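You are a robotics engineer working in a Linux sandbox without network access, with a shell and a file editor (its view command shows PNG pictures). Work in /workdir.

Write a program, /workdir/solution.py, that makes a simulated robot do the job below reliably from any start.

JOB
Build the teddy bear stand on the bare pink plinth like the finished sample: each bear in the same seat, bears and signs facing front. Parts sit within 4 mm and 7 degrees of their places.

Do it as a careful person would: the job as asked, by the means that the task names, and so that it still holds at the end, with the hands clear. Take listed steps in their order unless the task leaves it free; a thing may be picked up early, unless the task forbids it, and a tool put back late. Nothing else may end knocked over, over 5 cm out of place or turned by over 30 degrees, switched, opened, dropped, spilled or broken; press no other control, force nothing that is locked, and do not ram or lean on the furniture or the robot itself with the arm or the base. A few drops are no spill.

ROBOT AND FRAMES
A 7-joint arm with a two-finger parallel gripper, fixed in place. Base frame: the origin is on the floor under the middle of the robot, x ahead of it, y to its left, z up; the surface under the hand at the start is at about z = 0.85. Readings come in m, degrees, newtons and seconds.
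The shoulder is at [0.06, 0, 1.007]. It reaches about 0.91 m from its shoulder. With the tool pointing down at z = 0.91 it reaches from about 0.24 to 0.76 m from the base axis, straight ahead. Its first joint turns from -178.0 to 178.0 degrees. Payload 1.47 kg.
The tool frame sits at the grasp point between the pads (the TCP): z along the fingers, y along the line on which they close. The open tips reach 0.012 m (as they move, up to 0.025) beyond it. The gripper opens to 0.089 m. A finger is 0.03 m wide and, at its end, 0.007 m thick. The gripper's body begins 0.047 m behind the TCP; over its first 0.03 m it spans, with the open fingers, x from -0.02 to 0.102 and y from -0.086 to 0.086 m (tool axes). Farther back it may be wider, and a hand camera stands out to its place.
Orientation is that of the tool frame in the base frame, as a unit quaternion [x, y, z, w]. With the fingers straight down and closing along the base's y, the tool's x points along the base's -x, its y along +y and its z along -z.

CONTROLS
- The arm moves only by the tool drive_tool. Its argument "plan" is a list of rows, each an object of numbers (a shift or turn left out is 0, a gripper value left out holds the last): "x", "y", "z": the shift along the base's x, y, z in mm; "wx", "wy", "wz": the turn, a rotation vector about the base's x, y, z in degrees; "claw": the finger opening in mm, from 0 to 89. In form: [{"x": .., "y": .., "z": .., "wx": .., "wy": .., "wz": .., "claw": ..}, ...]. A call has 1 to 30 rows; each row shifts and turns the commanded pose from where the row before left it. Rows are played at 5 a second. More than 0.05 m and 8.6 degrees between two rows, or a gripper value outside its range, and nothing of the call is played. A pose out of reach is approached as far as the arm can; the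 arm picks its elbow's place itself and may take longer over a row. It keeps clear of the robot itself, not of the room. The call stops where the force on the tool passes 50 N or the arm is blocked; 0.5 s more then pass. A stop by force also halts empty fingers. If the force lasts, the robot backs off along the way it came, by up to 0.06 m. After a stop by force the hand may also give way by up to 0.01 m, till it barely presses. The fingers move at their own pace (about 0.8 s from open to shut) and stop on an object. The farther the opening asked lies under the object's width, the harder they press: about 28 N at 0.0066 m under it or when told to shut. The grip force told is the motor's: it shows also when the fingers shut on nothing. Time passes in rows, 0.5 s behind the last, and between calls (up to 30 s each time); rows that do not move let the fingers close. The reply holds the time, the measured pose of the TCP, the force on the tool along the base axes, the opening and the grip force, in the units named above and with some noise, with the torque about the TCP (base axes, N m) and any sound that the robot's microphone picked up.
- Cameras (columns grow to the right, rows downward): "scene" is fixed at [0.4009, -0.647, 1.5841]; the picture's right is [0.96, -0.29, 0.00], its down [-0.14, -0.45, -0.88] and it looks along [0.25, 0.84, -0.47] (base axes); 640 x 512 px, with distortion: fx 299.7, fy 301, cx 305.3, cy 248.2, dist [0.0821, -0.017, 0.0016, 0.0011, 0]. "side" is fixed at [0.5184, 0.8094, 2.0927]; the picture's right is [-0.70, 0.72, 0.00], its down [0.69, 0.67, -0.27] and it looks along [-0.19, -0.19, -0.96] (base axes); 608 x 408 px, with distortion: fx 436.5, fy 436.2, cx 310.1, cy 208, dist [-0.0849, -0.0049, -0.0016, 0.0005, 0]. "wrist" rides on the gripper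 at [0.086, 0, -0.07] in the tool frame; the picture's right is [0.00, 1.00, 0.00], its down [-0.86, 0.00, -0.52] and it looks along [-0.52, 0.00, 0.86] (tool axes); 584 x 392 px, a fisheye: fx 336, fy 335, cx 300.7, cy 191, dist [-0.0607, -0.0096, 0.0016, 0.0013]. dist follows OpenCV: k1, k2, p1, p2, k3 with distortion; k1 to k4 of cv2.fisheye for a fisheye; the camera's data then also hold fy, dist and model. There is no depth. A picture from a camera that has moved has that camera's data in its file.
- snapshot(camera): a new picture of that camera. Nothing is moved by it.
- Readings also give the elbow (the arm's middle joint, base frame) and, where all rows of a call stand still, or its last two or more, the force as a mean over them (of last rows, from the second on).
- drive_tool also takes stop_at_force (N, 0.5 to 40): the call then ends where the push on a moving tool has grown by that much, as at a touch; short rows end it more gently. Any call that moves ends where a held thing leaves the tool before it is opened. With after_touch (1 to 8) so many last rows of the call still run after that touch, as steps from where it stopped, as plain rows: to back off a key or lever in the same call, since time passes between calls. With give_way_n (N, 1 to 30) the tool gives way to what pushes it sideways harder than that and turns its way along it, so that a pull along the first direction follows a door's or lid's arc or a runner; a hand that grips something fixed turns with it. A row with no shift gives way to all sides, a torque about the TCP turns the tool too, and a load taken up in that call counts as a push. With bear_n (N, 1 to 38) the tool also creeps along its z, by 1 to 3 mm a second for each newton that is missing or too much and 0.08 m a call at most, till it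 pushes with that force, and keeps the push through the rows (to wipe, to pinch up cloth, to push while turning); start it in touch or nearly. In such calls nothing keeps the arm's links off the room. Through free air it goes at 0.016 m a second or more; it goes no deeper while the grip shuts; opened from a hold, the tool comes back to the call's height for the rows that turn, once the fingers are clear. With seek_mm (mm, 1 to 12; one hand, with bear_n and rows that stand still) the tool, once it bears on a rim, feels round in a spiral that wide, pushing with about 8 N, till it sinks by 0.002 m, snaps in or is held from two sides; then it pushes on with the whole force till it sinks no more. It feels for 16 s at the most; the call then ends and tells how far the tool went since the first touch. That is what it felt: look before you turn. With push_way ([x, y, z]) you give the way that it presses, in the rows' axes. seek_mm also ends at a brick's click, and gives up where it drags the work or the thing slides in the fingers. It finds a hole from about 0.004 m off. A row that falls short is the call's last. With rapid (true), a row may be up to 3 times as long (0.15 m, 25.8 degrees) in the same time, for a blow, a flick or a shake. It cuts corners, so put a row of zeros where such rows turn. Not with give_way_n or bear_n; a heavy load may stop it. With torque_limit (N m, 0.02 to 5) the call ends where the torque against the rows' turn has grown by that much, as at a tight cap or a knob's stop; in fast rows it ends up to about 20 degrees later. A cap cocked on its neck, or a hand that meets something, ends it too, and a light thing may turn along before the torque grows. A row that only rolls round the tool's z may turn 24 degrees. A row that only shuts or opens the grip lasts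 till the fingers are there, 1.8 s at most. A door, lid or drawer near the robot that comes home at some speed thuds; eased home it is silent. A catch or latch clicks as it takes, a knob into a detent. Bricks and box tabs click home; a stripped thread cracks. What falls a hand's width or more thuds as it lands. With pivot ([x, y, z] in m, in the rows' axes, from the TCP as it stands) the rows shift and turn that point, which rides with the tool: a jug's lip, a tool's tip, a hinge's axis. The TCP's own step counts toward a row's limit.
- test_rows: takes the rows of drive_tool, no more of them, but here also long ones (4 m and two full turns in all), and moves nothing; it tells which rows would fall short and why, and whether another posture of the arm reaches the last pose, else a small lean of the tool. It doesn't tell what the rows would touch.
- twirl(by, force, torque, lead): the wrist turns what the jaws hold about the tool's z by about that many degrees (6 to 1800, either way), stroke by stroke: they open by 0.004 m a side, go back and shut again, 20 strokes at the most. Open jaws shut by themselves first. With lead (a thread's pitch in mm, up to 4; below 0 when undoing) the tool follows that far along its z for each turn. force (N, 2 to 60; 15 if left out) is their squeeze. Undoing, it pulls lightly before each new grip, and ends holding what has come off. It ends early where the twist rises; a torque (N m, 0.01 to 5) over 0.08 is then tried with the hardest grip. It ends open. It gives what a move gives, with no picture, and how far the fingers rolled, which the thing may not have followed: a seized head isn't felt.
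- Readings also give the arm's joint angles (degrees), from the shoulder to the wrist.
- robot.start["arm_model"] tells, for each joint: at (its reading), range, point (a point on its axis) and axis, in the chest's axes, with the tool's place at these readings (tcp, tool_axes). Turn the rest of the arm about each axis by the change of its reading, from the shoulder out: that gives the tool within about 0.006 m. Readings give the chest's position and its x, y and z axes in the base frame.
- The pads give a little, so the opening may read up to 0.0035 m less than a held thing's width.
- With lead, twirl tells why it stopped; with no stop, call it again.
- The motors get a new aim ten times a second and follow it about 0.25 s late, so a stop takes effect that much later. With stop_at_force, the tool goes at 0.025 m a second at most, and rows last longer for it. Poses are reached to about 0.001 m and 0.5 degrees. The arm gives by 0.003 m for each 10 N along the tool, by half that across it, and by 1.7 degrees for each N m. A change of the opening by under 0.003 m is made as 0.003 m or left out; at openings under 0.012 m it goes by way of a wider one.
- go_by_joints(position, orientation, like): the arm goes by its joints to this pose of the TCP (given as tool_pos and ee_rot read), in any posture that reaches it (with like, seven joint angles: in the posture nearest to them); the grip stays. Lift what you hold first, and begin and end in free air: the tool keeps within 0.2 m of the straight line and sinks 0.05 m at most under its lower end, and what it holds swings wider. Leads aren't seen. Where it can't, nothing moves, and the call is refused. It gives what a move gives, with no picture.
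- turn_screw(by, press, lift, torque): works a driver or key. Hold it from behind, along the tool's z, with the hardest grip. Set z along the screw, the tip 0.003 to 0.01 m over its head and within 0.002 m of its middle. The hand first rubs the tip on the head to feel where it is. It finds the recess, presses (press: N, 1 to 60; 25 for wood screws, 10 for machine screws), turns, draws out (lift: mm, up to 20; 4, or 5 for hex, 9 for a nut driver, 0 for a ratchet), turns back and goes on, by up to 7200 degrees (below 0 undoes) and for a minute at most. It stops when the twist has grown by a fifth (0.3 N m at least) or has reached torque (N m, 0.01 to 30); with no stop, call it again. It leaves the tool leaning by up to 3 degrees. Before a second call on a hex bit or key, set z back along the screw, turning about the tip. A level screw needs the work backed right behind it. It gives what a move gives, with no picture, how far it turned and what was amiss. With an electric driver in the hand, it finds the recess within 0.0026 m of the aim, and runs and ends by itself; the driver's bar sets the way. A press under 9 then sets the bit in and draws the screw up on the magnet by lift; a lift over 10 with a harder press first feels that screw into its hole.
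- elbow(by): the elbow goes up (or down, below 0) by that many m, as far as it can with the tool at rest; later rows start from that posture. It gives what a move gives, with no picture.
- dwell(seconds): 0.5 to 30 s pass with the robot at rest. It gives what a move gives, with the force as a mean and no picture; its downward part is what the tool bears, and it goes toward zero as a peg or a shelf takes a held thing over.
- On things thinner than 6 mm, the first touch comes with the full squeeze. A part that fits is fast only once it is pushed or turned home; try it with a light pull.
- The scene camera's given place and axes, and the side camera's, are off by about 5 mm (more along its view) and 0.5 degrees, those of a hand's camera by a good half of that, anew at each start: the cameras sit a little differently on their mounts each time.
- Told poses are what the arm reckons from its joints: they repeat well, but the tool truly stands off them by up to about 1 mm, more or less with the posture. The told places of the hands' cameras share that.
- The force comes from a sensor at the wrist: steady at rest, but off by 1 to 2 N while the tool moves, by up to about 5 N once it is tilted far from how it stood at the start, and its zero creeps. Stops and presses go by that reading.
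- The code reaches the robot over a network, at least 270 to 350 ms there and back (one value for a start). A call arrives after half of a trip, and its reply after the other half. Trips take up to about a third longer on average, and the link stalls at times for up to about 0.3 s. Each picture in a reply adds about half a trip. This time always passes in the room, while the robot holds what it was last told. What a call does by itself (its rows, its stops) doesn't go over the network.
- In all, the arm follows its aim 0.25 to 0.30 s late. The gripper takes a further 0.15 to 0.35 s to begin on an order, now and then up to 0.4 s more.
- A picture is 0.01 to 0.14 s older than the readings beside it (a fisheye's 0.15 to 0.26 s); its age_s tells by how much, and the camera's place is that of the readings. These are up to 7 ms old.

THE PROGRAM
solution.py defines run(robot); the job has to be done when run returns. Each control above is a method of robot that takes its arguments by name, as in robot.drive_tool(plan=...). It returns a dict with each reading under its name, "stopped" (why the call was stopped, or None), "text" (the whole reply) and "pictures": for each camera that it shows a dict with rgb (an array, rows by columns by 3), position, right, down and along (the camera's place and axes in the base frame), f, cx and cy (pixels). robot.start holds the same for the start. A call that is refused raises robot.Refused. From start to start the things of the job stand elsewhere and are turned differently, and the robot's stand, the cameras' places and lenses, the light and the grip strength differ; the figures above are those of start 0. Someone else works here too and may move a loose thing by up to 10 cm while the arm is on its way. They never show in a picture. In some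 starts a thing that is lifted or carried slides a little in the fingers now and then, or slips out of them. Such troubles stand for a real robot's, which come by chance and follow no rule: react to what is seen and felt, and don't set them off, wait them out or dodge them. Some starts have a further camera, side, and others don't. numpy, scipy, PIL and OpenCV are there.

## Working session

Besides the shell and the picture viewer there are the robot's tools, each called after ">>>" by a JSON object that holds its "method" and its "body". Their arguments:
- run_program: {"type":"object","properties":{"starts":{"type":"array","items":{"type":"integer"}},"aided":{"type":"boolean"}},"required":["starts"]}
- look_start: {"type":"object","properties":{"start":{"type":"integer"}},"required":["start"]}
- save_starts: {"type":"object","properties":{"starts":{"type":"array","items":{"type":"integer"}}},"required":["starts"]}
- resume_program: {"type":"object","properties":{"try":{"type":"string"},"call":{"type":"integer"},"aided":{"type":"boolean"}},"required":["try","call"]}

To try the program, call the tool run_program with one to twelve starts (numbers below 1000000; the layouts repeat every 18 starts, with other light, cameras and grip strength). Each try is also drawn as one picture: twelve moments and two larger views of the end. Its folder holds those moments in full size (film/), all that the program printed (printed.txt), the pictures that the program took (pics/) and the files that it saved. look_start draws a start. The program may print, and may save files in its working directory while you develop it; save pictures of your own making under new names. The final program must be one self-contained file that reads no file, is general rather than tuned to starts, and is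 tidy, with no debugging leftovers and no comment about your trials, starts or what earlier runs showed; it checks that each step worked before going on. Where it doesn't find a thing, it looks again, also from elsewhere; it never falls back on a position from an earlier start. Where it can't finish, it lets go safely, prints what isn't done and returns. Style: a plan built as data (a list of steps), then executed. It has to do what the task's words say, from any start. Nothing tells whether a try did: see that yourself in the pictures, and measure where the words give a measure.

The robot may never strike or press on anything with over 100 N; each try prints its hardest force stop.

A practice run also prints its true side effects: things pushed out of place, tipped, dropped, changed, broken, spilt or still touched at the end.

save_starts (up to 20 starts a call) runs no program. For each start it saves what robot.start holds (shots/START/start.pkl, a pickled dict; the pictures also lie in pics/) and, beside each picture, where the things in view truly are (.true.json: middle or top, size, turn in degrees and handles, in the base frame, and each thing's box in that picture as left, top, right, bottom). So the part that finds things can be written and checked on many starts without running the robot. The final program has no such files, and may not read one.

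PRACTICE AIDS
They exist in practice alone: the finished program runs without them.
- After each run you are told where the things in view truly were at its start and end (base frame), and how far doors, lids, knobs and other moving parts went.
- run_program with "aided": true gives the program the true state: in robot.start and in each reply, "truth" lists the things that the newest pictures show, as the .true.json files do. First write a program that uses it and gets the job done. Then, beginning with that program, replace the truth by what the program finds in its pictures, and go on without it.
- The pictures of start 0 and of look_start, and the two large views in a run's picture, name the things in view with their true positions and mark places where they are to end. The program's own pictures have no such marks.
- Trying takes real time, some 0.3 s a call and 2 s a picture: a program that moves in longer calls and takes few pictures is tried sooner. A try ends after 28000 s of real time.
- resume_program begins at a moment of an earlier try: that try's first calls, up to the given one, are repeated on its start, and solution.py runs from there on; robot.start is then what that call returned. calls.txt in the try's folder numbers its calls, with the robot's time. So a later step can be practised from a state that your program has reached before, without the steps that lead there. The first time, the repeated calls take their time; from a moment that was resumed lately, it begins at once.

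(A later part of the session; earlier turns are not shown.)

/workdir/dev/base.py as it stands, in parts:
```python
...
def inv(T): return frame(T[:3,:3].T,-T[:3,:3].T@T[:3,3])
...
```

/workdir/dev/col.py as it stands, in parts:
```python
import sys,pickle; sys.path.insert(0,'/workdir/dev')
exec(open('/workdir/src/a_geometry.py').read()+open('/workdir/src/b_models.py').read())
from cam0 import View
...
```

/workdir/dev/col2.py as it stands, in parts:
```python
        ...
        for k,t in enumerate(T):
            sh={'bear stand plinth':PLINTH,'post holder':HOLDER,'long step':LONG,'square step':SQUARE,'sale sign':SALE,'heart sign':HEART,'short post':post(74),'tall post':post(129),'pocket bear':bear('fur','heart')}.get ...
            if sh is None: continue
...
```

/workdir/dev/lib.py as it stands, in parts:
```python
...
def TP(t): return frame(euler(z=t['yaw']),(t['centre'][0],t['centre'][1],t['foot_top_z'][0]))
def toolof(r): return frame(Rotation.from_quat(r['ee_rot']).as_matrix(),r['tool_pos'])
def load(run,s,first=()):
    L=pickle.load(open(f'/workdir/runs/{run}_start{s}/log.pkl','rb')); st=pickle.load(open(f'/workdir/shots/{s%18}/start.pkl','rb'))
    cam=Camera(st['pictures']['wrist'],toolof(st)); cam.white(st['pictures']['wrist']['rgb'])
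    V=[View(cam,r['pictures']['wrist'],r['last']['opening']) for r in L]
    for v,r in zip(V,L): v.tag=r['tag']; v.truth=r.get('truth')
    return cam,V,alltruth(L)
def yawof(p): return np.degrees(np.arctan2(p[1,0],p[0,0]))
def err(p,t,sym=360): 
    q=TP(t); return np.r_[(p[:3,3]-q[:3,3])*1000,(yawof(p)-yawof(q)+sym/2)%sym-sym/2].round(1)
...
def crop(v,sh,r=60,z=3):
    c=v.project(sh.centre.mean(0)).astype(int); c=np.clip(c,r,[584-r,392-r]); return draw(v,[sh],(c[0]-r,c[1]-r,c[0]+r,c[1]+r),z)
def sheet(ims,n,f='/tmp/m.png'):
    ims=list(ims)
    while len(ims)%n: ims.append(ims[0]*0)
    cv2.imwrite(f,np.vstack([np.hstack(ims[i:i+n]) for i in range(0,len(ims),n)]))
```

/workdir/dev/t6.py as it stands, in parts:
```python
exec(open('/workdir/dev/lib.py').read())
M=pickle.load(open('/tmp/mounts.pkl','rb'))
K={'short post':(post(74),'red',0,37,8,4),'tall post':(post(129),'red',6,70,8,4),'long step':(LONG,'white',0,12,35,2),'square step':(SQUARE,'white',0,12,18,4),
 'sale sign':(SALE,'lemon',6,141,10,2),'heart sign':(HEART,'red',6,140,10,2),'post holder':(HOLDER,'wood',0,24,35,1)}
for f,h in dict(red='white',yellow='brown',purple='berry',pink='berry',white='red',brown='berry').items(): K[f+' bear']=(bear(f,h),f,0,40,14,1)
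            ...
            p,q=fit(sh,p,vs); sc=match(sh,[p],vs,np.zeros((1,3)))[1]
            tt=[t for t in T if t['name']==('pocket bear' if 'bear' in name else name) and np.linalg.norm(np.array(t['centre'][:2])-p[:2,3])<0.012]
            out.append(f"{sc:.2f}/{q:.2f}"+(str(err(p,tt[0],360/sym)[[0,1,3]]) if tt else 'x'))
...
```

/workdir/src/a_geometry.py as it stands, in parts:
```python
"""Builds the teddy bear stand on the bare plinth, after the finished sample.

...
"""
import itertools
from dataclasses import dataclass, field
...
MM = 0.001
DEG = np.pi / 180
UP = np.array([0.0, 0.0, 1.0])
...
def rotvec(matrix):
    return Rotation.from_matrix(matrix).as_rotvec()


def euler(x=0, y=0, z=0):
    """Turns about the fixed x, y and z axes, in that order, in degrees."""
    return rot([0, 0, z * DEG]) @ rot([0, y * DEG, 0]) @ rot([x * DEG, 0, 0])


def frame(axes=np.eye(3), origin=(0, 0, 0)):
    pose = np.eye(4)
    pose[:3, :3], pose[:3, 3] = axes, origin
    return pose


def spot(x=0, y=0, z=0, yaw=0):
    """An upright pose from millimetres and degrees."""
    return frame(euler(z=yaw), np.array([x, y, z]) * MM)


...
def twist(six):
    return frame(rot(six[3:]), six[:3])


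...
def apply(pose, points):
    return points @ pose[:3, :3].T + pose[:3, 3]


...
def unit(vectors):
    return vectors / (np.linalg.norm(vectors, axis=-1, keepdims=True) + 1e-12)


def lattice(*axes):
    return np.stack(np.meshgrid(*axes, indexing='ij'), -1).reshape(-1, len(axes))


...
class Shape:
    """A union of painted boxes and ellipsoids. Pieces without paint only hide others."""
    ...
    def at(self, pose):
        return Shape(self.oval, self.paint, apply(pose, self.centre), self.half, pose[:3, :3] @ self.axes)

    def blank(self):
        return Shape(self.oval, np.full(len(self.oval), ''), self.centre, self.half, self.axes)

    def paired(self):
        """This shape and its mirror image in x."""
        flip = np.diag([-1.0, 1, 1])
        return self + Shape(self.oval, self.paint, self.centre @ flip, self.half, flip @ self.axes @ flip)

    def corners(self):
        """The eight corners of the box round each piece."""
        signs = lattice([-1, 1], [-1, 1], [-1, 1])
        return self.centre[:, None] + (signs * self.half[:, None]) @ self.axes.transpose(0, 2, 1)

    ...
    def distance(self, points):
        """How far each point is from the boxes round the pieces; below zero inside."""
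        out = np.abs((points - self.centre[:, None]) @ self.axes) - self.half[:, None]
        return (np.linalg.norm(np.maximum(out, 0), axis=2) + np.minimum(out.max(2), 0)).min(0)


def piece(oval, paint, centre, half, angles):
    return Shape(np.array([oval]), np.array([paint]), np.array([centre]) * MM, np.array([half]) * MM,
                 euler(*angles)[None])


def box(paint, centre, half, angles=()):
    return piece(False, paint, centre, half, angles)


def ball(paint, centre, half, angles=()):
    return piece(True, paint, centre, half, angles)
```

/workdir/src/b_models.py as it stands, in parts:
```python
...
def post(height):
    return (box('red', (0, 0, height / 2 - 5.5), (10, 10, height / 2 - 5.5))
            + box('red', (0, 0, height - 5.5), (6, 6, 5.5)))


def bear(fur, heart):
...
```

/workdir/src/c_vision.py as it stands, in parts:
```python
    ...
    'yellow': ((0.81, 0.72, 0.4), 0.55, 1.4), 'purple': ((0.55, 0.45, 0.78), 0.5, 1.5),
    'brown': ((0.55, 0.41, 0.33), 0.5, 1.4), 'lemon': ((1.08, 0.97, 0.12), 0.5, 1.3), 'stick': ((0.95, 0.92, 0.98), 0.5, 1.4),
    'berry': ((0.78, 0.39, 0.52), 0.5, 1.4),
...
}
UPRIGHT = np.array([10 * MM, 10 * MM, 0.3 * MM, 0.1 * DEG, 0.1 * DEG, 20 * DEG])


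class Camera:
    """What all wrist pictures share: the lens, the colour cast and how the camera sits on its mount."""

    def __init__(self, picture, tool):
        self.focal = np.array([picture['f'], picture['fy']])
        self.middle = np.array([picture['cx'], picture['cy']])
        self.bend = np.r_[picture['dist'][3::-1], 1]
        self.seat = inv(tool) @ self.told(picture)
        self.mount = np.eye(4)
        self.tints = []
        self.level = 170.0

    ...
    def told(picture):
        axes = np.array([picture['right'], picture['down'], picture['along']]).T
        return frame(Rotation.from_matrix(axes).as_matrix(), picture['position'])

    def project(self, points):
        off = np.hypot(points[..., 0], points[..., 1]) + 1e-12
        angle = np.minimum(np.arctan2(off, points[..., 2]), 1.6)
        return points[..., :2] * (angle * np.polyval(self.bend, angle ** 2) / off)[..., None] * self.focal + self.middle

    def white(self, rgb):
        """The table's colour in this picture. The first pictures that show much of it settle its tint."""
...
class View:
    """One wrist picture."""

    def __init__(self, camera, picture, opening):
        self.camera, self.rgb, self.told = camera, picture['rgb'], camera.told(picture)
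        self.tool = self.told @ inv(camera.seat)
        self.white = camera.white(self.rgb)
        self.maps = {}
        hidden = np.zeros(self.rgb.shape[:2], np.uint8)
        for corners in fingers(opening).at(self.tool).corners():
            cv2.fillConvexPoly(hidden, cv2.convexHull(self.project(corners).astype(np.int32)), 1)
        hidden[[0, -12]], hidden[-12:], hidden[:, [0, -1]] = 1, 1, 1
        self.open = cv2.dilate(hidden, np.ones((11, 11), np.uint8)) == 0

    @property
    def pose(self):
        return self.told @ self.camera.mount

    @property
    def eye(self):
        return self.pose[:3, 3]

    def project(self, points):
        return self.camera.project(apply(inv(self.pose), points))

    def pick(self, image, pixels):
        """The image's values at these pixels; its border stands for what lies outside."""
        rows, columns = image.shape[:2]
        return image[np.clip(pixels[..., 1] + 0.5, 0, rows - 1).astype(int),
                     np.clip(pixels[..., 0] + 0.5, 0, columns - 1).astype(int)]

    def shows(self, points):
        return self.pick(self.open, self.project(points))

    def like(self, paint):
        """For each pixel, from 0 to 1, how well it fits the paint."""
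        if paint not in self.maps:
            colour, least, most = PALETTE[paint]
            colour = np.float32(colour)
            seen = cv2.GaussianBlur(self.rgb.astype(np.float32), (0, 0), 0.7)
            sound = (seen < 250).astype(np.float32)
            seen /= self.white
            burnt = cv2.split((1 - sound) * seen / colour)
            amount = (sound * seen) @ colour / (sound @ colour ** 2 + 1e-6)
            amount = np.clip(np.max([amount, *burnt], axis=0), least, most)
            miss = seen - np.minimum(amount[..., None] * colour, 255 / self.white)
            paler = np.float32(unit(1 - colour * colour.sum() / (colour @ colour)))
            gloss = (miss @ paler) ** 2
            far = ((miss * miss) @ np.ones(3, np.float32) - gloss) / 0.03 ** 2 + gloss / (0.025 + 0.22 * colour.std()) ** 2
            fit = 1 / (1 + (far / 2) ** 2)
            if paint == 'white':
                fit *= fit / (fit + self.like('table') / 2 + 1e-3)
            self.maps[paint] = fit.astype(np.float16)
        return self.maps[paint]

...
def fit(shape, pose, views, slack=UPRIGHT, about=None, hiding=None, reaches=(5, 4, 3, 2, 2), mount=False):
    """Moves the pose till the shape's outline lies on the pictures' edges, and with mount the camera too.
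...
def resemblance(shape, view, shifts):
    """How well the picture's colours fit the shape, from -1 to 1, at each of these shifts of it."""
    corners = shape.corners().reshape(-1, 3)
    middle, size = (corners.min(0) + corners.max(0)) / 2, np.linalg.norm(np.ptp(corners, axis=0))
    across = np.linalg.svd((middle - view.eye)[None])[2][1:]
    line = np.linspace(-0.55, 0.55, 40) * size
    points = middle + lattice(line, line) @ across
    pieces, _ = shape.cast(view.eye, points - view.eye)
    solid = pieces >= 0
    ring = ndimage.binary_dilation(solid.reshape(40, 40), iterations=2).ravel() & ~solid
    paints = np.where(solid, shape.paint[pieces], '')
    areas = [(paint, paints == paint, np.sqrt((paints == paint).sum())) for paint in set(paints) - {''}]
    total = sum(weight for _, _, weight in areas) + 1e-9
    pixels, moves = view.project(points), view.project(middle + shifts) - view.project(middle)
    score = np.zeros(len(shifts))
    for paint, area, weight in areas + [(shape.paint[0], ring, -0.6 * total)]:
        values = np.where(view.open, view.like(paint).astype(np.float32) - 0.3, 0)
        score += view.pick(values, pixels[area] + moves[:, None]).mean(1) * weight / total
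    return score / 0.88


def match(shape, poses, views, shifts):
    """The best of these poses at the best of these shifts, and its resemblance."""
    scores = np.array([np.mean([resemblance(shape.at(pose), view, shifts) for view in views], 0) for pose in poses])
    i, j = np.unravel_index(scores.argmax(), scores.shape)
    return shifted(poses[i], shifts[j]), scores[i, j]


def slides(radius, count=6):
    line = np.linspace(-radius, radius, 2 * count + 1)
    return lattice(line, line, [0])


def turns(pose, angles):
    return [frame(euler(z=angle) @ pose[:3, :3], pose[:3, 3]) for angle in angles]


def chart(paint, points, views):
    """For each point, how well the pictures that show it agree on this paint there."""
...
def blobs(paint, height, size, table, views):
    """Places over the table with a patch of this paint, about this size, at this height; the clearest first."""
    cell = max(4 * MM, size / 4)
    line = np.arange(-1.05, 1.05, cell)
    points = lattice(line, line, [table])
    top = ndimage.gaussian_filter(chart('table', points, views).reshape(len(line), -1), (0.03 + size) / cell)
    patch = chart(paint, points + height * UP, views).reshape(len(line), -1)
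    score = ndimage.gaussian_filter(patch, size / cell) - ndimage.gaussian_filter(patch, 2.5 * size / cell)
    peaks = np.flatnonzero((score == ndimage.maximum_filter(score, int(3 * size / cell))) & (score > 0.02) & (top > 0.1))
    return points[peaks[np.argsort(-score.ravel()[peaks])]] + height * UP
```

```bash
cd /workdir/src; python - <<'E'
s=open('c_vision.py').read()
s=s.replace("self.maps[paint] = fit.astype(np.float16)","self.maps[paint] = np.where(self.open, fit, EVEN).astype(np.float16)")
s=s.replace("""        values = np.where(view.open, view.like(paint).astype(np.float32) - 0.3, 0)
        score += view.pick(values, pixels[area] + moves[:, None]).mean(1) * weight / total
""","""        fits = view.pick(view.like(paint), pixels[area] + moves[:, None])
        score += (fits.mean(1, dtype=np.float32) - EVEN) * weight / total
""")
s=s.replace("UPRIGHT = np.array","EVEN = 0.3  # a fit to a paint that speaks neither for nor against it\nUPRIGHT = np.array")
s=s.replace("(1.08, 0.97, 0.12)","(1.1, 1.01, 0.18)")
a=s.index("    cell = max(4 * MM, size / 4)"); b=s.index("    score = ndimage.gaussian_filter(patch")
s=s[:a]+'''    cell = max(4 * MM, size / 4)
    line = (np.arange(4 * int(0.55 / cell)) + 0.5) * cell - 1.1
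    coarse = chart('table', lattice(line[1::4], line[1::4], [table]), views).reshape(len(line) // 4, -1)
    top = np.kron(ndimage.gaussian_filter(coarse, (0.03 + size) / cell / 4), np.ones((4, 4)))
    points, patch = lattice(line, line, [table + height]), np.zeros_like(top)
    patch[top > 0.02] = chart(paint, points[top.ravel() > 0.02], views)
'''+s[b:]
s=s.replace("return points[peaks[np.argsort(-score.ravel()[peaks])]] + height * UP","return points[peaks[np.argsort(-score.ravel()[peaks])]]")
open('c_vision.py','w').write(s)
E
cd ..; cat > dev/t7.py <<'E'
exec(open('/workdir/dev/lib.py').read())
cam,V,T=load('004',0); cam.mount=np.load('/tmp/mount0b.npy')
L=pickle.load(open('/workdir/runs/003_start0/log.pkl','rb')); W=[View(cam,r['pictures']['wrist'],0.089) for r in L]
t=[t for t in T if 'sample' in t['name'] and 'fin' in t['name']][0]; p=TP(t)
B=dict(red='white',yellow='brown',purple='berry',pink='berry',white='red',brown='berry')
parts=[('post',post(74),spot(-85,3.5,8)),('post',post(74),spot(85,3.5,8)),('long',LONG,spot(0,3.5,71)),('tall',post(129),spot(0,65.5,8)),('sq',SQUARE,spot(0,65.5,126)),('heart',HEART,spot(-100,71.5,8)),('sale',SALE,spot(100,71.5,8))]
parts+=[(f,bear(f,B[f]),spot(*x)) for f,x in zip(B,[(-80,-60,26),(0,-60,26),(80,-60,26),(-38,3.5,83),(38,3.5,83),(0,65.5,138)])]
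S=PLINTH
for n,sh,q in parts: S=S+sh.at(q)
vs=[v for v in V[12:14]+W if v.shows(p[:3,3]+[0,0,.05])]; print(len(vs))
H=Shape(*(x[len(PLINTH.oval):] for x in vars(S).values())).blank()
p,q=fit(S,p,vs); print(err(p,t),q)
p,q=fit(PLINTH,p,vs,hiding=H.at(p)); print(err(p,t),q)
for k,(n,sh,q0) in enumerate(parts):
    hid=sum([s.at(p@q) for j,(_,s,q) in enumerate(parts) if j!=k],PLINTH.at(p)).blank()
    r,q=fit(sh,p@q0,vs,hiding=hid); d=inv(p@q0)@r; print(n,d[:3,3]*1000,round(yawof(d),1),round(q,2))
sheet([crop(v,S.at(p),130,2) for v in vs[:6]],3)
E
python dev/t7.py
```

```text
5
[-1.   0.4 -0.3  0.4] 0.53850734
[-1.2  0.4 -0.2  0.4] 0.6890363
post [ 0.167  0.199 -0.   ] -0.0 0.93
post [ 1.413 -1.393  0.   ] -2.2 0.57
long [ 0.151  0.985 -0.443] -0.3 0.57
tall [-2.704  2.85   0.   ] -3.7 0.76
sq [-0.152  1.105 -0.033] -0.4 0.75
heart [-1.4    1.381 -0.565] 2.8 0.68
sale [ 0.242  0.433 -0.283] -1.5 0.63
red [ 1.29  -0.04  -0.404] -1.3 0.5
yellow [ 1.065 -0.147 -0.353] -0.0 0.41
purple [ 0.665 -0.29  -0.368] 0.2 0.57
pink [ 0.584  0.618 -0.256] 0.5 0.49
white [ 0.226  0.204 -0.041] -0.1 0.47
brown [ 0.92   0.464 -0.041] -0.1 0.58
```

View /tmp/m.png

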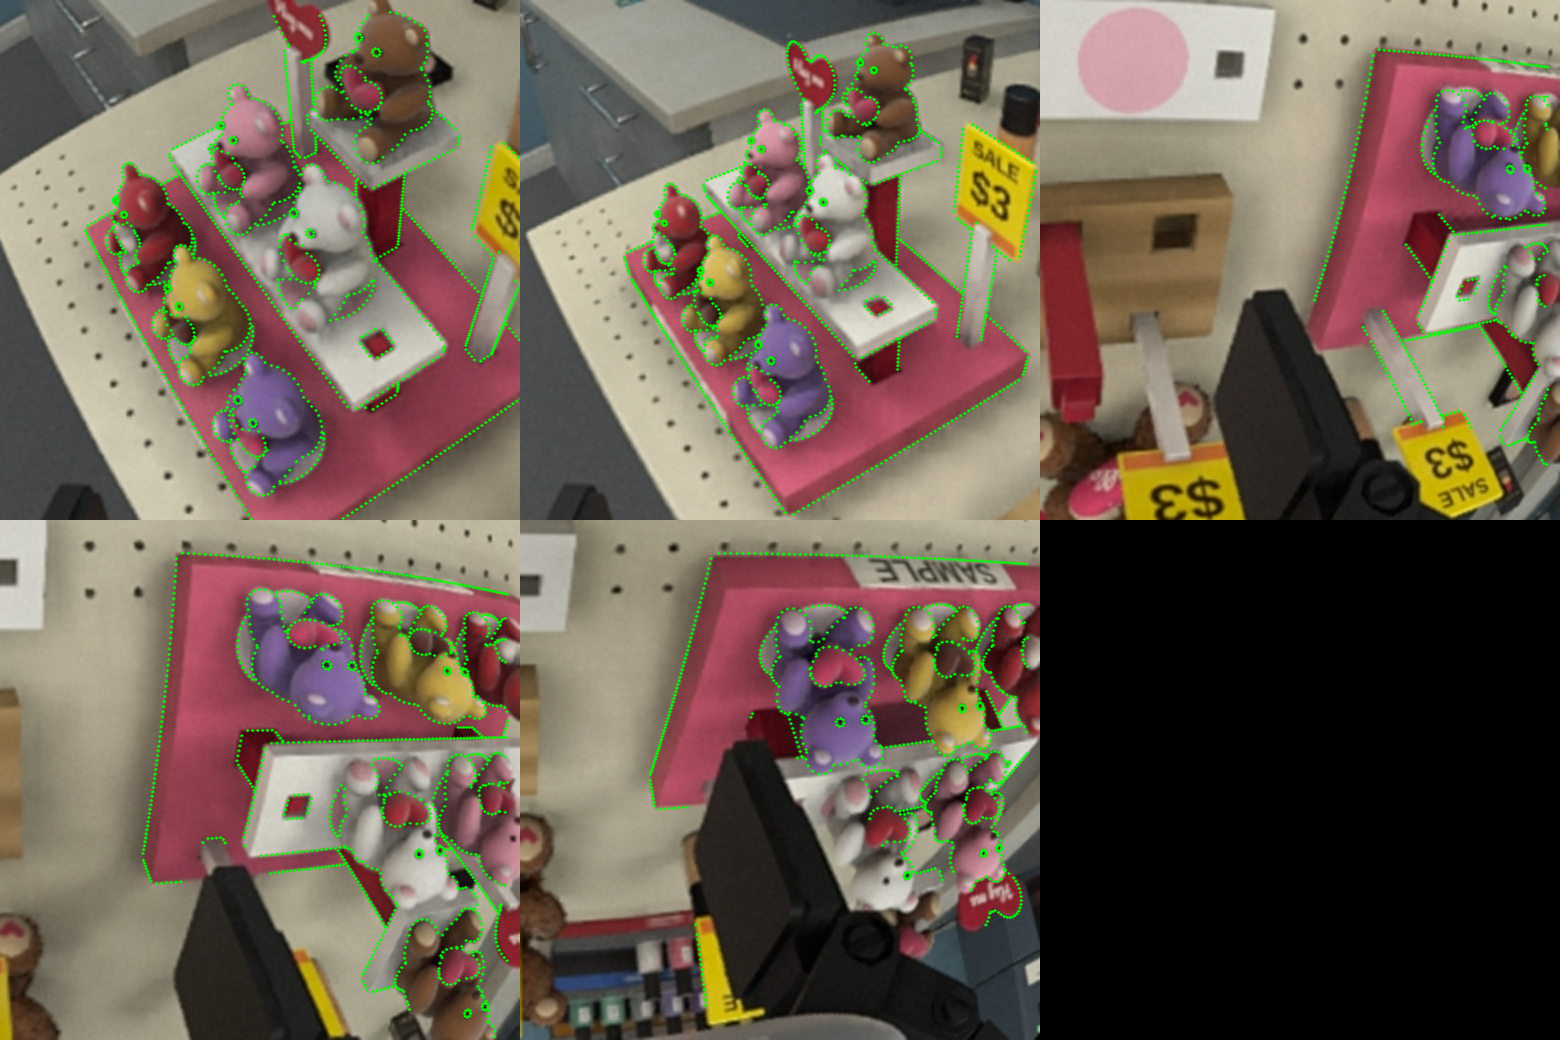

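```bash
cd /workdir/src; df -h /workdir | tail -1; cat > b_models.py <<'E'
# ---------------------------------------------------------------- the hand, in the tool frame

PALM = (box('', (4, 0, -62), (25, 51, 15)) + box('', (-5, 0, -114), (47, 50, 37)) + box('', (0, 0, -220), (44, 44, 70))
        + box('', (93, 0, -82), (21, 16, 20)) + box('', (60, 0, -110), (30, 6, 24)))
PAD = 15 * MM  # from a pad's middle to its sides and to its tip


def fingertip(opening):
    """How far the finger tips reach beyond the TCP."""
    return np.sqrt(0.055 ** 2 - (opening / 2 - 0.009) ** 2) - 0.0299


def fingers(opening):
    inner, tip = opening / 2 / MM, fingertip(opening) / MM
    return joined(box('', (0, side * (inner + thick / 2), tip - (a + b) / 2), (wide / 2, thick / 2, (b - a) / 2))
                  for a, b, wide, thick in ((0, 20, 31, 8), (20, 44, 33, 15), (44, 58, 34, 28), (58, 100, 18, 43))
                  for side in (-1, 1))


def hand_axes(side, lean):
    """The hand pointing down, its camera towards that heading and its fingers leaning that way."""
    return euler(180, -lean, side)


# ---------------------------------------------------------------- the kit
# Millimetres, from the middle of each thing's foot; its front is towards -y.

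@dataclass(eq=False)
class Grip:
    pose: np.ndarray  # of the TCP, in the part's frame
    width: float
    cost: float


@dataclass(eq=False)
class Kind:
    shape: Shape  # its first piece has its main paint
    bulk: Shape  # the boxes that others keep clear of
    sides: int  # how many turns about z leave it the same
    patch: tuple  # height and size of the patch of main paint that gives it away
    foot: float = 0  # its height over the table as it is laid out
    sunk: float = 0  # how far it goes into or over what bears it
    grips: list = field(default_factory=list)
    lettered: bool = False


def grips(shape, ways):
    """Grips from (pads' middle, camera's side, lean, cost), each centred on what lies between the pads."""
    skin, found = shape.skin(2 * MM), []
    for middle, side, lean, cost in ways:
        pose = frame(hand_axes(side, lean), np.array(middle) * MM)
        x, y, z = apply(inv(pose), skin).T
        between = y[(np.abs(x) < PAD) & (z < PAD) & (z > -2 * PAD)]
        width = np.ptp(between)
        pose = pose @ frame(origin=(0, (between.min() + between.max()) / 2, PAD - fingertip(width)))
        found.append(Grip(pose, width, cost + ((lean - 8) / 45) ** 2))
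    return found


QUARTERS, LEANS = (0, 90, 180, 270), range(-48, 57, 8)


def hole(paint, x, y, z, width):
    return box(paint, (x, y, z), (width / 2, width / 2, 0.03))


def dot(paint, x, y, z, radius):
    return ball(paint, (x, y, z + 0.02), (radius, radius, 0.1))


def post(height, foot):
    shape = box('red', (0, 0, height / 2 - 5.5), (10, 10, height / 2 - 5.5)) + box('red', (0, 0, height - 5.5), (6, 6, 5.5))
    ways = [((0, 0, height - 25), side, lean, 0) for side in QUARTERS for lean in LEANS]
    return Kind(shape, shape, 4, (height / 2 * MM, 8 * MM), foot * MM, 18 * MM, grips(shape, ways))


def step(length, marks, sides, offsets):
    slab = box('white', (0, 0, 6), (length / 2, 29, 6))
    ways = [((x, 0, 2 + 15 * np.cos(lean * DEG) + 15.5 * abs(np.sin(lean * DEG))), side, lean, abs(x) / 40)
            for x in offsets for side in range(0, 360, 360 // sides) for lean in LEANS]
    return Kind(slab + marks, slab, sides, (12 * MM, (12 + length / 9) * MM), 0, 11 * MM, grips(slab, ways))


def sign(plate, width, top):
    stick = box('stick', (0, 0, 58), (6, 6, 58))
    bulk = stick + box('', (0, 0, (top + 108) / 2), (width / 2, 2, (top - 108) / 2))
    ways = [((0, 0, top - 21), side, lean, max(lean, 0) / 30) for side in (0, 180) for lean in LEANS]
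    return Kind(plate + stick, bulk, 1, (140 * MM, 10 * MM), 6 * MM, 18 * MM, grips(bulk, ways), lettered=True)


def bear(fur, heart):
    shape = (ball(fur, (0, 3.3, 51.8), (19.4, 15.7, 16.2), (-6,)) + ball(fur, (0, -10.6, 49), (7.1, 8, 4), (-21,))
             + ball(fur, (0, 6.8, 19.5), (20.3, 17, 19.5)) + ball(fur, (0, 9.5, 6.3), (20.1, 17.3, 4))
             + (ball(fur, (14.2, 4.8, 65.3), (7.1, 4.9, 7.7))
                + ball(fur, (19.7, -2.7, 29.1), (7, 14.2, 7.6), (15, 9, -6))
                + ball(fur, (14.6, -10.2, 6.3), (9, 16.1, 6.8), (0, 0, 19))
                + ball(fur, (19.2, -21.5, 9.3), (8.5, 6.6, 10), (-14, 0, 18))
                + ball(heart, (3.1, -14.4, 27.5), (8.3, 6.1, 13.6), (0, 50))
                + ball('dark', (7.3, -11, 57.4), (1.9, 1.7, 1.9))).paired())
    bulk = box('', (0, 0, 19), (27, 27, 19)) + box('', (0, 1, 55), (21, 18, 18))
    ways = [((0, 4, 60), side, lean, 0 if side % 180 == 90 else 0.8) for side in range(0, 360, 45) for lean in LEANS]
    return Kind(shape, bulk, 1, (40 * MM, 14 * MM), grips=grips(shape, ways))


def base(shape):
    return Kind(shape, shape.part(0), 1, (2 * shape.half[0, 2], 0.4 * shape.half[0, 0]))


PLINTH = base(box('plinth', (0, 0, 13), (135, 97, 13)) + hole('socket', 0, 65.5, 26, 22) + dot('white', 0, -60, 26, 27)
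              + (hole('socket', 85, 3.5, 26, 22) + hole('socket', 100, 71.5, 26, 14)
                 + dot('white', 80, -60, 26, 27)).paired())
HOLDER = base(box('wood', (0, 0, 12), (90, 48, 12)) + hole('dark', 60, -28.6, 24, 22).paired())
SHORT_POST = post(74, 0)
FRAME = {
    'left post': (SHORT_POST, spot(-85, 3.5, 8)),
    'right post': (SHORT_POST, spot(85, 3.5, 8)),
    'long step': (step(210, (hole('hole', 85, 0, 12, 14) + dot('rose', 38, 0, 12, 25.8)).paired(), 2, (0, -25, 25)),
                  spot(0, 3.5, 71)),
    'tall post': (post(129, 6), spot(0, 65.5, 8)),
    'square step': (step(58, hole('hole', 0, 0, 12, 14), 4, (0,)), spot(0, 65.5, 126)),
}
SIGNS = {
    'sale sign': sign(box('lemon', (0, 0, 141), (27, 2, 33.5)), 54, 174),
    'heart sign': sign(ball('red', (0, 0, 133), (14, 1.5, 20))
                       + (ball('red', (18.1, 0, 143.7), (16.8, 1.5, 19.8), (0, 18.6))
                          + ball('red', (12.1, 0, 128.1), (11.3, 1.5, 27.6), (0, 47.5))).paired(), 70, 161),
}
BEARS = {f'{fur} bear': bear(fur, heart) for fur, heart in (
    ('red', 'white'), ('yellow', 'brown'), ('purple', 'berry'), ('pink', 'berry'), ('white', 'red'), ('brown', 'berry'))}
SEATS = [spot(0, -60, 26), spot(-80, -60, 26), spot(80, -60, 26), spot(-38, 3.5, 83), spot(38, 3.5, 83), spot(0, 65.5, 138)]
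SIGN_SOCKETS = [spot(100, 71.5, 8), spot(-100, 71.5, 8)]


def sample():
    """The finished stand, with bears of no colour and without its signs."""
    seated = BEARS['red bear'].shape.blank()
    shape = joined([PLINTH.shape] + [kind.shape.at(place) for kind, place in FRAME.values()] + [seated.at(s) for s in SEATS])
    bulk = box('', (0, 0, 50), (135, 97, 50)) + box('', (0, 35, 128), (135, 62, 28)) + box('', (0, 66, 184), (135, 30, 28))
    return Kind(shape, bulk, 1, PLINTH.patch)


SAMPLE = sample()


E
python - <<'E'
s=open('a_geometry.py').read()
s=s.replace('''    def blank(self):''','''    def part(self, index):
        return Shape(*(values[[index]] for values in vars(self).values()))

    def blank(self):''')
s=s.replace('''def piece(oval''','''def joined(shapes):
    return functools.reduce(Shape.__add__, shapes)


def piece(oval''').replace("import itertools","import functools\nimport itertools")
open('a_geometry.py','w').write(s)
s=open('c_vision.py').read()
s=s.replace("""    def __init__(self, picture, tool):
        self.focal""","""    def __init__(self, picture):
        self.focal""").replace("        self.seat = inv(tool) @ self.told(picture)\n","").replace("        self.tints = []\n","        self.seats, self.tints = [], []\n")
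s=s.replace('''    def project(self, points):
        off =''','''    @property
    def seat(self):
        """The camera's told pose in the tool frame."""
        return twist(np.median(self.seats, axis=0))

    def project(self, points):
        off =''')
s=s.replace('''    def __init__(self, camera, picture, opening):
        self.camera, self.rgb, self.told = camera, picture['rgb'], camera.told(picture)
''','''    def __init__(self, camera, picture, reading):
        self.camera, self.rgb, self.told = camera, picture['rgb'], camera.told(picture)
        seat = inv(tool_pose(reading)) @ self.told
        camera.seats.append(np.r_[seat[:3, 3], rotvec(seat[:3, :3])])
''').replace("fingers(opening).at(self.tool)","fingers(reading['opening']).at(self.tool)")
s=s.replace('''class Camera:''','''def tool_pose(reading):
    return frame(Rotation.from_quat(reading['ee_rot']).as_matrix(), reading['tool_pos'])


class Camera:''')
open('c_vision.py','w').write(s)
E
cat > d_scene.py <<'E'
# ---------------------------------------------------------------- what stands where

@dataclass(eq=False)
class Thing:
    name: str
    kind: Kind
    pose: np.ndarray = None  # where it was last seen; None while it is lost or in the hand
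    built: bool = False

    @property
    def middle(self):
        return apply(self.pose, self.kind.bulk.centre.mean(0))


@dataclass(eq=False)
class Sighting:
    pose: np.ndarray
    colour: float
    outline: float

    @property
    def merit(self):
        return self.colour * self.outline

    @property
    def sure(self):
        return self.colour > 0.15 and self.outline > 0.38 and self.merit > 0.12


def best_views(point, views, count=3):
    """The views that show this point best: near, central and not behind the fingers."""
    around = point + lattice(*[[-0.025, 0, 0.025]] * 3)

    def cost(view):
        aside = np.linalg.norm(view.project(point) - view.camera.middle) / 400
        return np.linalg.norm(point - view.eye) * (1 + aside ** 2) + 1 - view.shows(around).mean()
    return sorted((view for view in views if view.shows(point)), key=cost)[:count]


def sight(kind, poses, views, radius, slack=UPRIGHT, hiding=None):
    """Looks for a thing within the radius of one of these poses."""
    pose, colour = match(kind.shape, poses, views, slides(radius, 5))
    if colour < 0.1:
        return Sighting(pose, colour, 0)
    pose, _ = match(kind.shape, turns(pose, (0, -5, 5)), views, slides(radius / 5, 3))
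    pose, outline = fit(kind.shape, pose, views, slack, hiding=hiding)
    return Sighting(pose, match(kind.shape, [pose], views, np.zeros((1, 3)))[1], outline)


def lettered_side(kind, pose, views):
    """The sign's pose with its front on the side that bears the lettering."""
    points = apply(pose, lattice(np.linspace(-14, 14, 15), [0], np.linspace(128, 148, 11)) * MM)
    vote = 0
    for view in views:
        facing = -unit(view.eye - points.mean(0)) @ pose[:3, 1]
        if view.shows(points).all():
            ink = np.mean(view.pick(view.like(kind.shape.paint[0]), view.project(points)) < 0.15)
            vote += facing ** 3 * (min(ink, 0.3) - 0.15)
    return pose if vote >= 0 else pose @ spot(yaw=180)


class Scene:
    """The things of the job, and the room that everything else on the table takes up."""

    def __init__(self, table):
        self.table = table
        self.plinth, self.sample = Thing('plinth', PLINTH), Thing('sample', SAMPLE)
        kinds = {**{name: kind for name, (kind, _) in FRAME.items()}, **SIGNS, **BEARS}
        self.parts = {name: Thing(name, kind) for name, kind in kinds.items()}
        self.things = [self.plinth, self.sample, Thing('holder', HOLDER), *self.parts.values()]
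        self.clutter = np.zeros((0, 3))

    def others(self, thing=None):
        return [other for other in self.things if other is not thing and other.pose is not None]

    def hiding(self, thing, pose):
        """The known things near this pose, as something that can only hide the thing."""
        near = [other.kind.shape.at(other.pose) for other in self.others(thing)
                if np.linalg.norm(other.middle - pose[:3, 3]) < 0.22]
        return joined(near).blank() if near else None

    def taken(self, thing, pose):
        inner = apply(pose, thing.kind.bulk.centre)
        return any(other.kind.bulk.at(other.pose).distance(inner).min() < 0 for other in self.others(thing))

    def detect(self, thing, views):
        """The surest sighting of the thing standing on the table, where no known thing stands; or None."""
        kind, (height, size) = thing.kind, thing.kind.patch
        found = []
        for centre in blobs(kind.shape.paint[0], kind.foot + height, size, self.table, views)[:12]:
            pose, seeing = frame(origin=centre - height * UP), best_views(centre, views)
            if not seeing or (size < 0.03 and self.taken(thing, pose)):
                continue
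            seen = sight(kind, turns(pose, range(0, 360 // kind.sides, 15)), seeing, 1.4 * size)
            print('   ', thing.name, centre.round(3), round(seen.colour, 2), round(seen.outline, 2))  #D
            if seen.sure and not self.taken(thing, seen.pose):
                found.append(seen)
                if seen.merit > 0.3:
                    break
        best = max(found, key=lambda seen: seen.merit, default=None)
        if best and kind.lettered:
            best.pose = lettered_side(kind, best.pose, views)
        return best

    def carve(self, views):
        """Takes as clutter all room over the table through which no picture shows table, floor or a known thing."""
        cell = 0.01
        line, heights = np.arange(-1.1, 1.1, cell), self.table + np.arange(0.015, 0.3, cell)
        points = lattice(line, line, heights)
        radius = np.hypot(points[:, 0], points[:, 1])
        left, seen = np.flatnonzero((radius > 0.3) & (radius < 1.05)), np.zeros(len(points), np.uint8)
        for view in views:
            depth = self.free_depth(view)
            pixels = view.project(points[left])
            shown = view.pick(view.open, pixels)
            seen[left] += shown
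            left = left[~shown | (np.linalg.norm(points[left] - view.eye, axis=1) > view.pick(depth, pixels))]
        solid = np.zeros(len(points), bool)
        solid[left] = seen[left] > 1
        solid = ndimage.binary_opening(solid.reshape(len(line), len(line), -1), np.ones((2, 2, 2)))
        solid = ndimage.binary_propagation(solid & (heights == heights[0]), mask=solid)
        self.clutter = points[(solid & ~ndimage.binary_erosion(solid)).ravel()]

    def free_depth(self, view):
        """For each pixel, how far from the camera there is surely nothing unknown."""
        def patches(mask, gaps, least):
            mask = cv2.morphologyEx(mask.astype(np.uint8), cv2.MORPH_OPEN, np.ones((3, 3)))
            mask = cv2.morphologyEx(mask, cv2.MORPH_CLOSE, np.ones((gaps, gaps)))
            return cv2.morphologyEx(mask, cv2.MORPH_OPEN, np.ones((least, least)))
        bare = patches((view.like('table') > 0.6) | (view.rgb.min(2) > 248), 5, 7) | patches(view.like('floor') > 0.6, 9, 45)
        depth = cv2.dilate(bare, np.ones((3, 3))).astype(np.float32) * 9
        for thing in self.others():
            bulk = thing.kind.bulk.at(thing.pose)
            for i, centre in enumerate(bulk.centre):
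                bulk.half = thing.kind.bulk.half + 4 * MM
                outline = cv2.convexHull(view.project(bulk.part(i).skin(0.03)).astype(np.int32))
                inside = cv2.fillConvexPoly(np.zeros_like(bare), outline, 1) > 0
                depth[inside] = np.maximum(depth[inside], np.linalg.norm(centre - view.eye) + np.linalg.norm(bulk.half[i]))
        return depth

    def obstacles(self, but=None):
        return np.vstack([self.clutter] + [apply(other.pose, skin_of(other.kind)) for other in self.others(but)])

    def move_plinth(self, pose):
        change = pose @ inv(self.plinth.pose)
        for thing in self.others():
            if thing.built or thing is self.plinth:
                thing.pose = change @ thing.pose


@functools.lru_cache(None)
def skin_of(kind):
    return kind.bulk.skin(8 * MM) if kind is SAMPLE else kind.shape.skin()


def read_sample(pose, views, kinds, places):
    """Which of these kinds the sample has at each of these places, and the least lead over another reading."""
    scores = np.zeros((len(places), len(kinds)))
    for i, place in enumerate(places):
        for j, kind in enumerate(kinds.values()):
            seeing = best_views(apply(pose @ place, kind.patch[0] * UP), views)
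            scores[i, j] = match(kind.shape, [pose @ place], seeing, slides(3 * MM, 1))[1] if seeing else 0
    rows, chosen = linear_sum_assignment(-scores)
    kept = scores[rows, chosen]
    swapped = scores[:, chosen] + scores[:, chosen].T - kept - kept[:, None]
    print(scores.round(2))  #D
    return [list(kinds)[j] for j in chosen], -swapped[np.triu_indices(len(places), 1)].max()


E
cd ..; python - <<'E'
s=open('dev/lib.py').read()
s=s.replace("cam=Camera(st['pictures']['wrist'],toolof(st)); cam.white(st['pictures']['wrist']['rgb'])","cam=Camera(st['pictures']['wrist']); View(cam,st['pictures']['wrist'],st)").replace("r['last']['opening']) for r in L]","r['last']) for r in L]")
open('dev/lib.py','w').write(s)
E
cat > dev/t8.py <<'E'
import time; t0=time.time()
exec(open('/workdir/dev/lib.py').read()); print('import',time.time()-t0)
M=pickle.load(open('/tmp/mounts.pkl','rb')); ims=[]
import io,contextlib
for s in map(int,sys.argv[1:]):
    cam,V,T=load('007',s); cam.mount=M[s]; V=V[1:11]+V[12:]; t0=time.time(); S=Scene(0.85); out=[]
    for th in S.things:
        with contextlib.redirect_stdout(io.StringIO()): seen=S.detect(th,V)
        if not seen: out.append(th.name+' NONE'); continue
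        th.pose=seen.pose; nm={'plinth':'bear stand plinth','sample':'finished sample','holder':'post holder','left post':'short post','right post':'short post'}.get(th.name,'pocket bear' if 'bear' in th.name else th.name)
        e=min([err(th.pose,t,360/th.kind.sides) for t in T if t['name']==nm],key=lambda e:np.abs(e[:2]).sum())
        out.append(f"{th.name.replace(' bear','')} {seen.colour:.2f}/{seen.outline:.2f}"+(f' BAD{e}' if np.abs(e[:2]).max()>4 or abs(e[3])>9 else ''))
    t1=time.time(); S.carve(V); print(s,', '.join(out),round(t1-t0),round(time.time()-t1),len(S.clutter))
    im=np.full((480,560,3),255,np.uint8); P=lambda p:(int(130+p[0]*400),int(430-p[1]*400))
    for p in S.clutter[np.argsort(S.clutter[:,2])]: cv2.circle(im,P(p),2,cv2.applyColorMap(np.uint8([[(p[2]-.85)/.3*255]]),cv2.COLORMAP_JET)[0,0].tolist(),-1)
    for th in S.others(): cv2.polylines(im,[cv2.convexHull(np.array([P(p) for p in th.kind.bulk.at(th.pose).corners().reshape(-1,3)]))],True,(0,0,0))
    for t in T:
        if 'corners' in t: cv2.polylines(im,[np.array([P(p) for p in t['corners']])],True,(255,0,255))
    ims.append(im)
sheet(ims,3)
E
python dev/t8.py 0 1 3 5 7 4
```

```text
/dev/vda        252G  1.9G   80G   3% /
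import 0.657383918762207
0 plinth 0.72/0.89, sample 0.34/0.52 BAD[ 402.5 -430.3   -0.2   -2. ], holder 0.51/0.65, left post 0.56/0.73, right post 0.56/0.92, long step 0.69/0.89, tall post 0.43/0.46 BAD[ -0.2  -0.    0.  -25.4], square step 0.77/0.66, sale sign 0.47/0.68 BAD[  -0.1   -0.5   -0.2 -179.9], heart sign 0.43/0.59, red 0.38/0.57, yellow 0.54/0.61, purple 0.60/0.72, pink 0.62/0.54, white 0.41/0.52, brown 0.59/0.68 14 2 7840
1 plinth 0.71/0.89, sample 0.30/0.53 BAD[ 431.6 -427.9    0.     2.1], holder 0.49/0.62, left post 0.57/0.90, right post 0.53/0.76, long step 0.67/0.86, tall post 0.41/0.59 BAD[ 0.3  0.7 -0.1  9.7], square step 0.70/0.83, sale sign 0.43/0.65 BAD[  -1.     1.2   -0.2 -179.7], heart sign 0.42/0.58, red 0.41/0.61, yellow 0.54/0.58, purple 0.57/0.69, pink 0.56/0.50, white 0.38/0.48, brown 0.63/0.72 15 2 7957
3 plinth 0.64/0.84, sample 0.43/0.65, holder 0.46/0.58, left post 0.51/0.74, right post 0.39/0.59, long step 0.61/0.84, tall post 0.33/0.60, square step 0.57/0.80, sale sign 0.45/0.63, heart sign 0.35/0.52, red 0.40/0.62, yellow 0.61/0.62, purple 0.57/0.68, pink 0.56/0.56, white 0.43/0.49, brown 0.62/0.76 12 2 6035
5 plinth 0.64/0.85, sample 0.26/0.49 BAD[ 397.4 -460.3    0.1  -13.4], holder 0.46/0.71, left post 0.54/0.79, right post 0.52/0.83, long step 0.65/0.60, tall post 0.40/0.55, square step 0.46/0.66, sale sign 0.34/0.50 BAD[-128.9  153.5    0.2 -173.2], heart sign 0.48/0.65, red 0.30/0.55, yellow 0.45/0.63, purple 0.53/0.69, pink 0.55/0.59, white 0.33/0.47, brown 0.60/0.66 13 2 7713
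7 plinth 0.78/0.85, sample 0.48/0.68, holder 0.47/0.67, left post 0.45/0.72, right post 0.38/0.56, long step 0.62/0.85, tall post 0.52/0.53, square step 0.64/0.66, sale sign 0.53/0.70 BAD[  -0.6    0.8   -0.3 -179.6], heart sign 0.48/0.59, red 0.35/0.56, yellow 0.54/0.60, purple 0.57/0.74, pink 0.62/0.61, white 0.42/0.50, brown 0.56/0.66 12 2 6522
4 plinth 0.74/0.88, sample 0.45/0.66, holder 0.43/0.62, left post 0.51/0.68, right post 0.43/0.66, long step 0.60/0.93, tall post 0.54/0.61, square step 0.76/0.70, sale sign 0.53/0.63, heart sign 0.51/0.52, red 0.38/0.59, yellow 0.62/0.61, purple 0.57/0.68, pink 0.55/0.64, white 0.32/0.55, brown 0.55/0.71 15 2 7908
```

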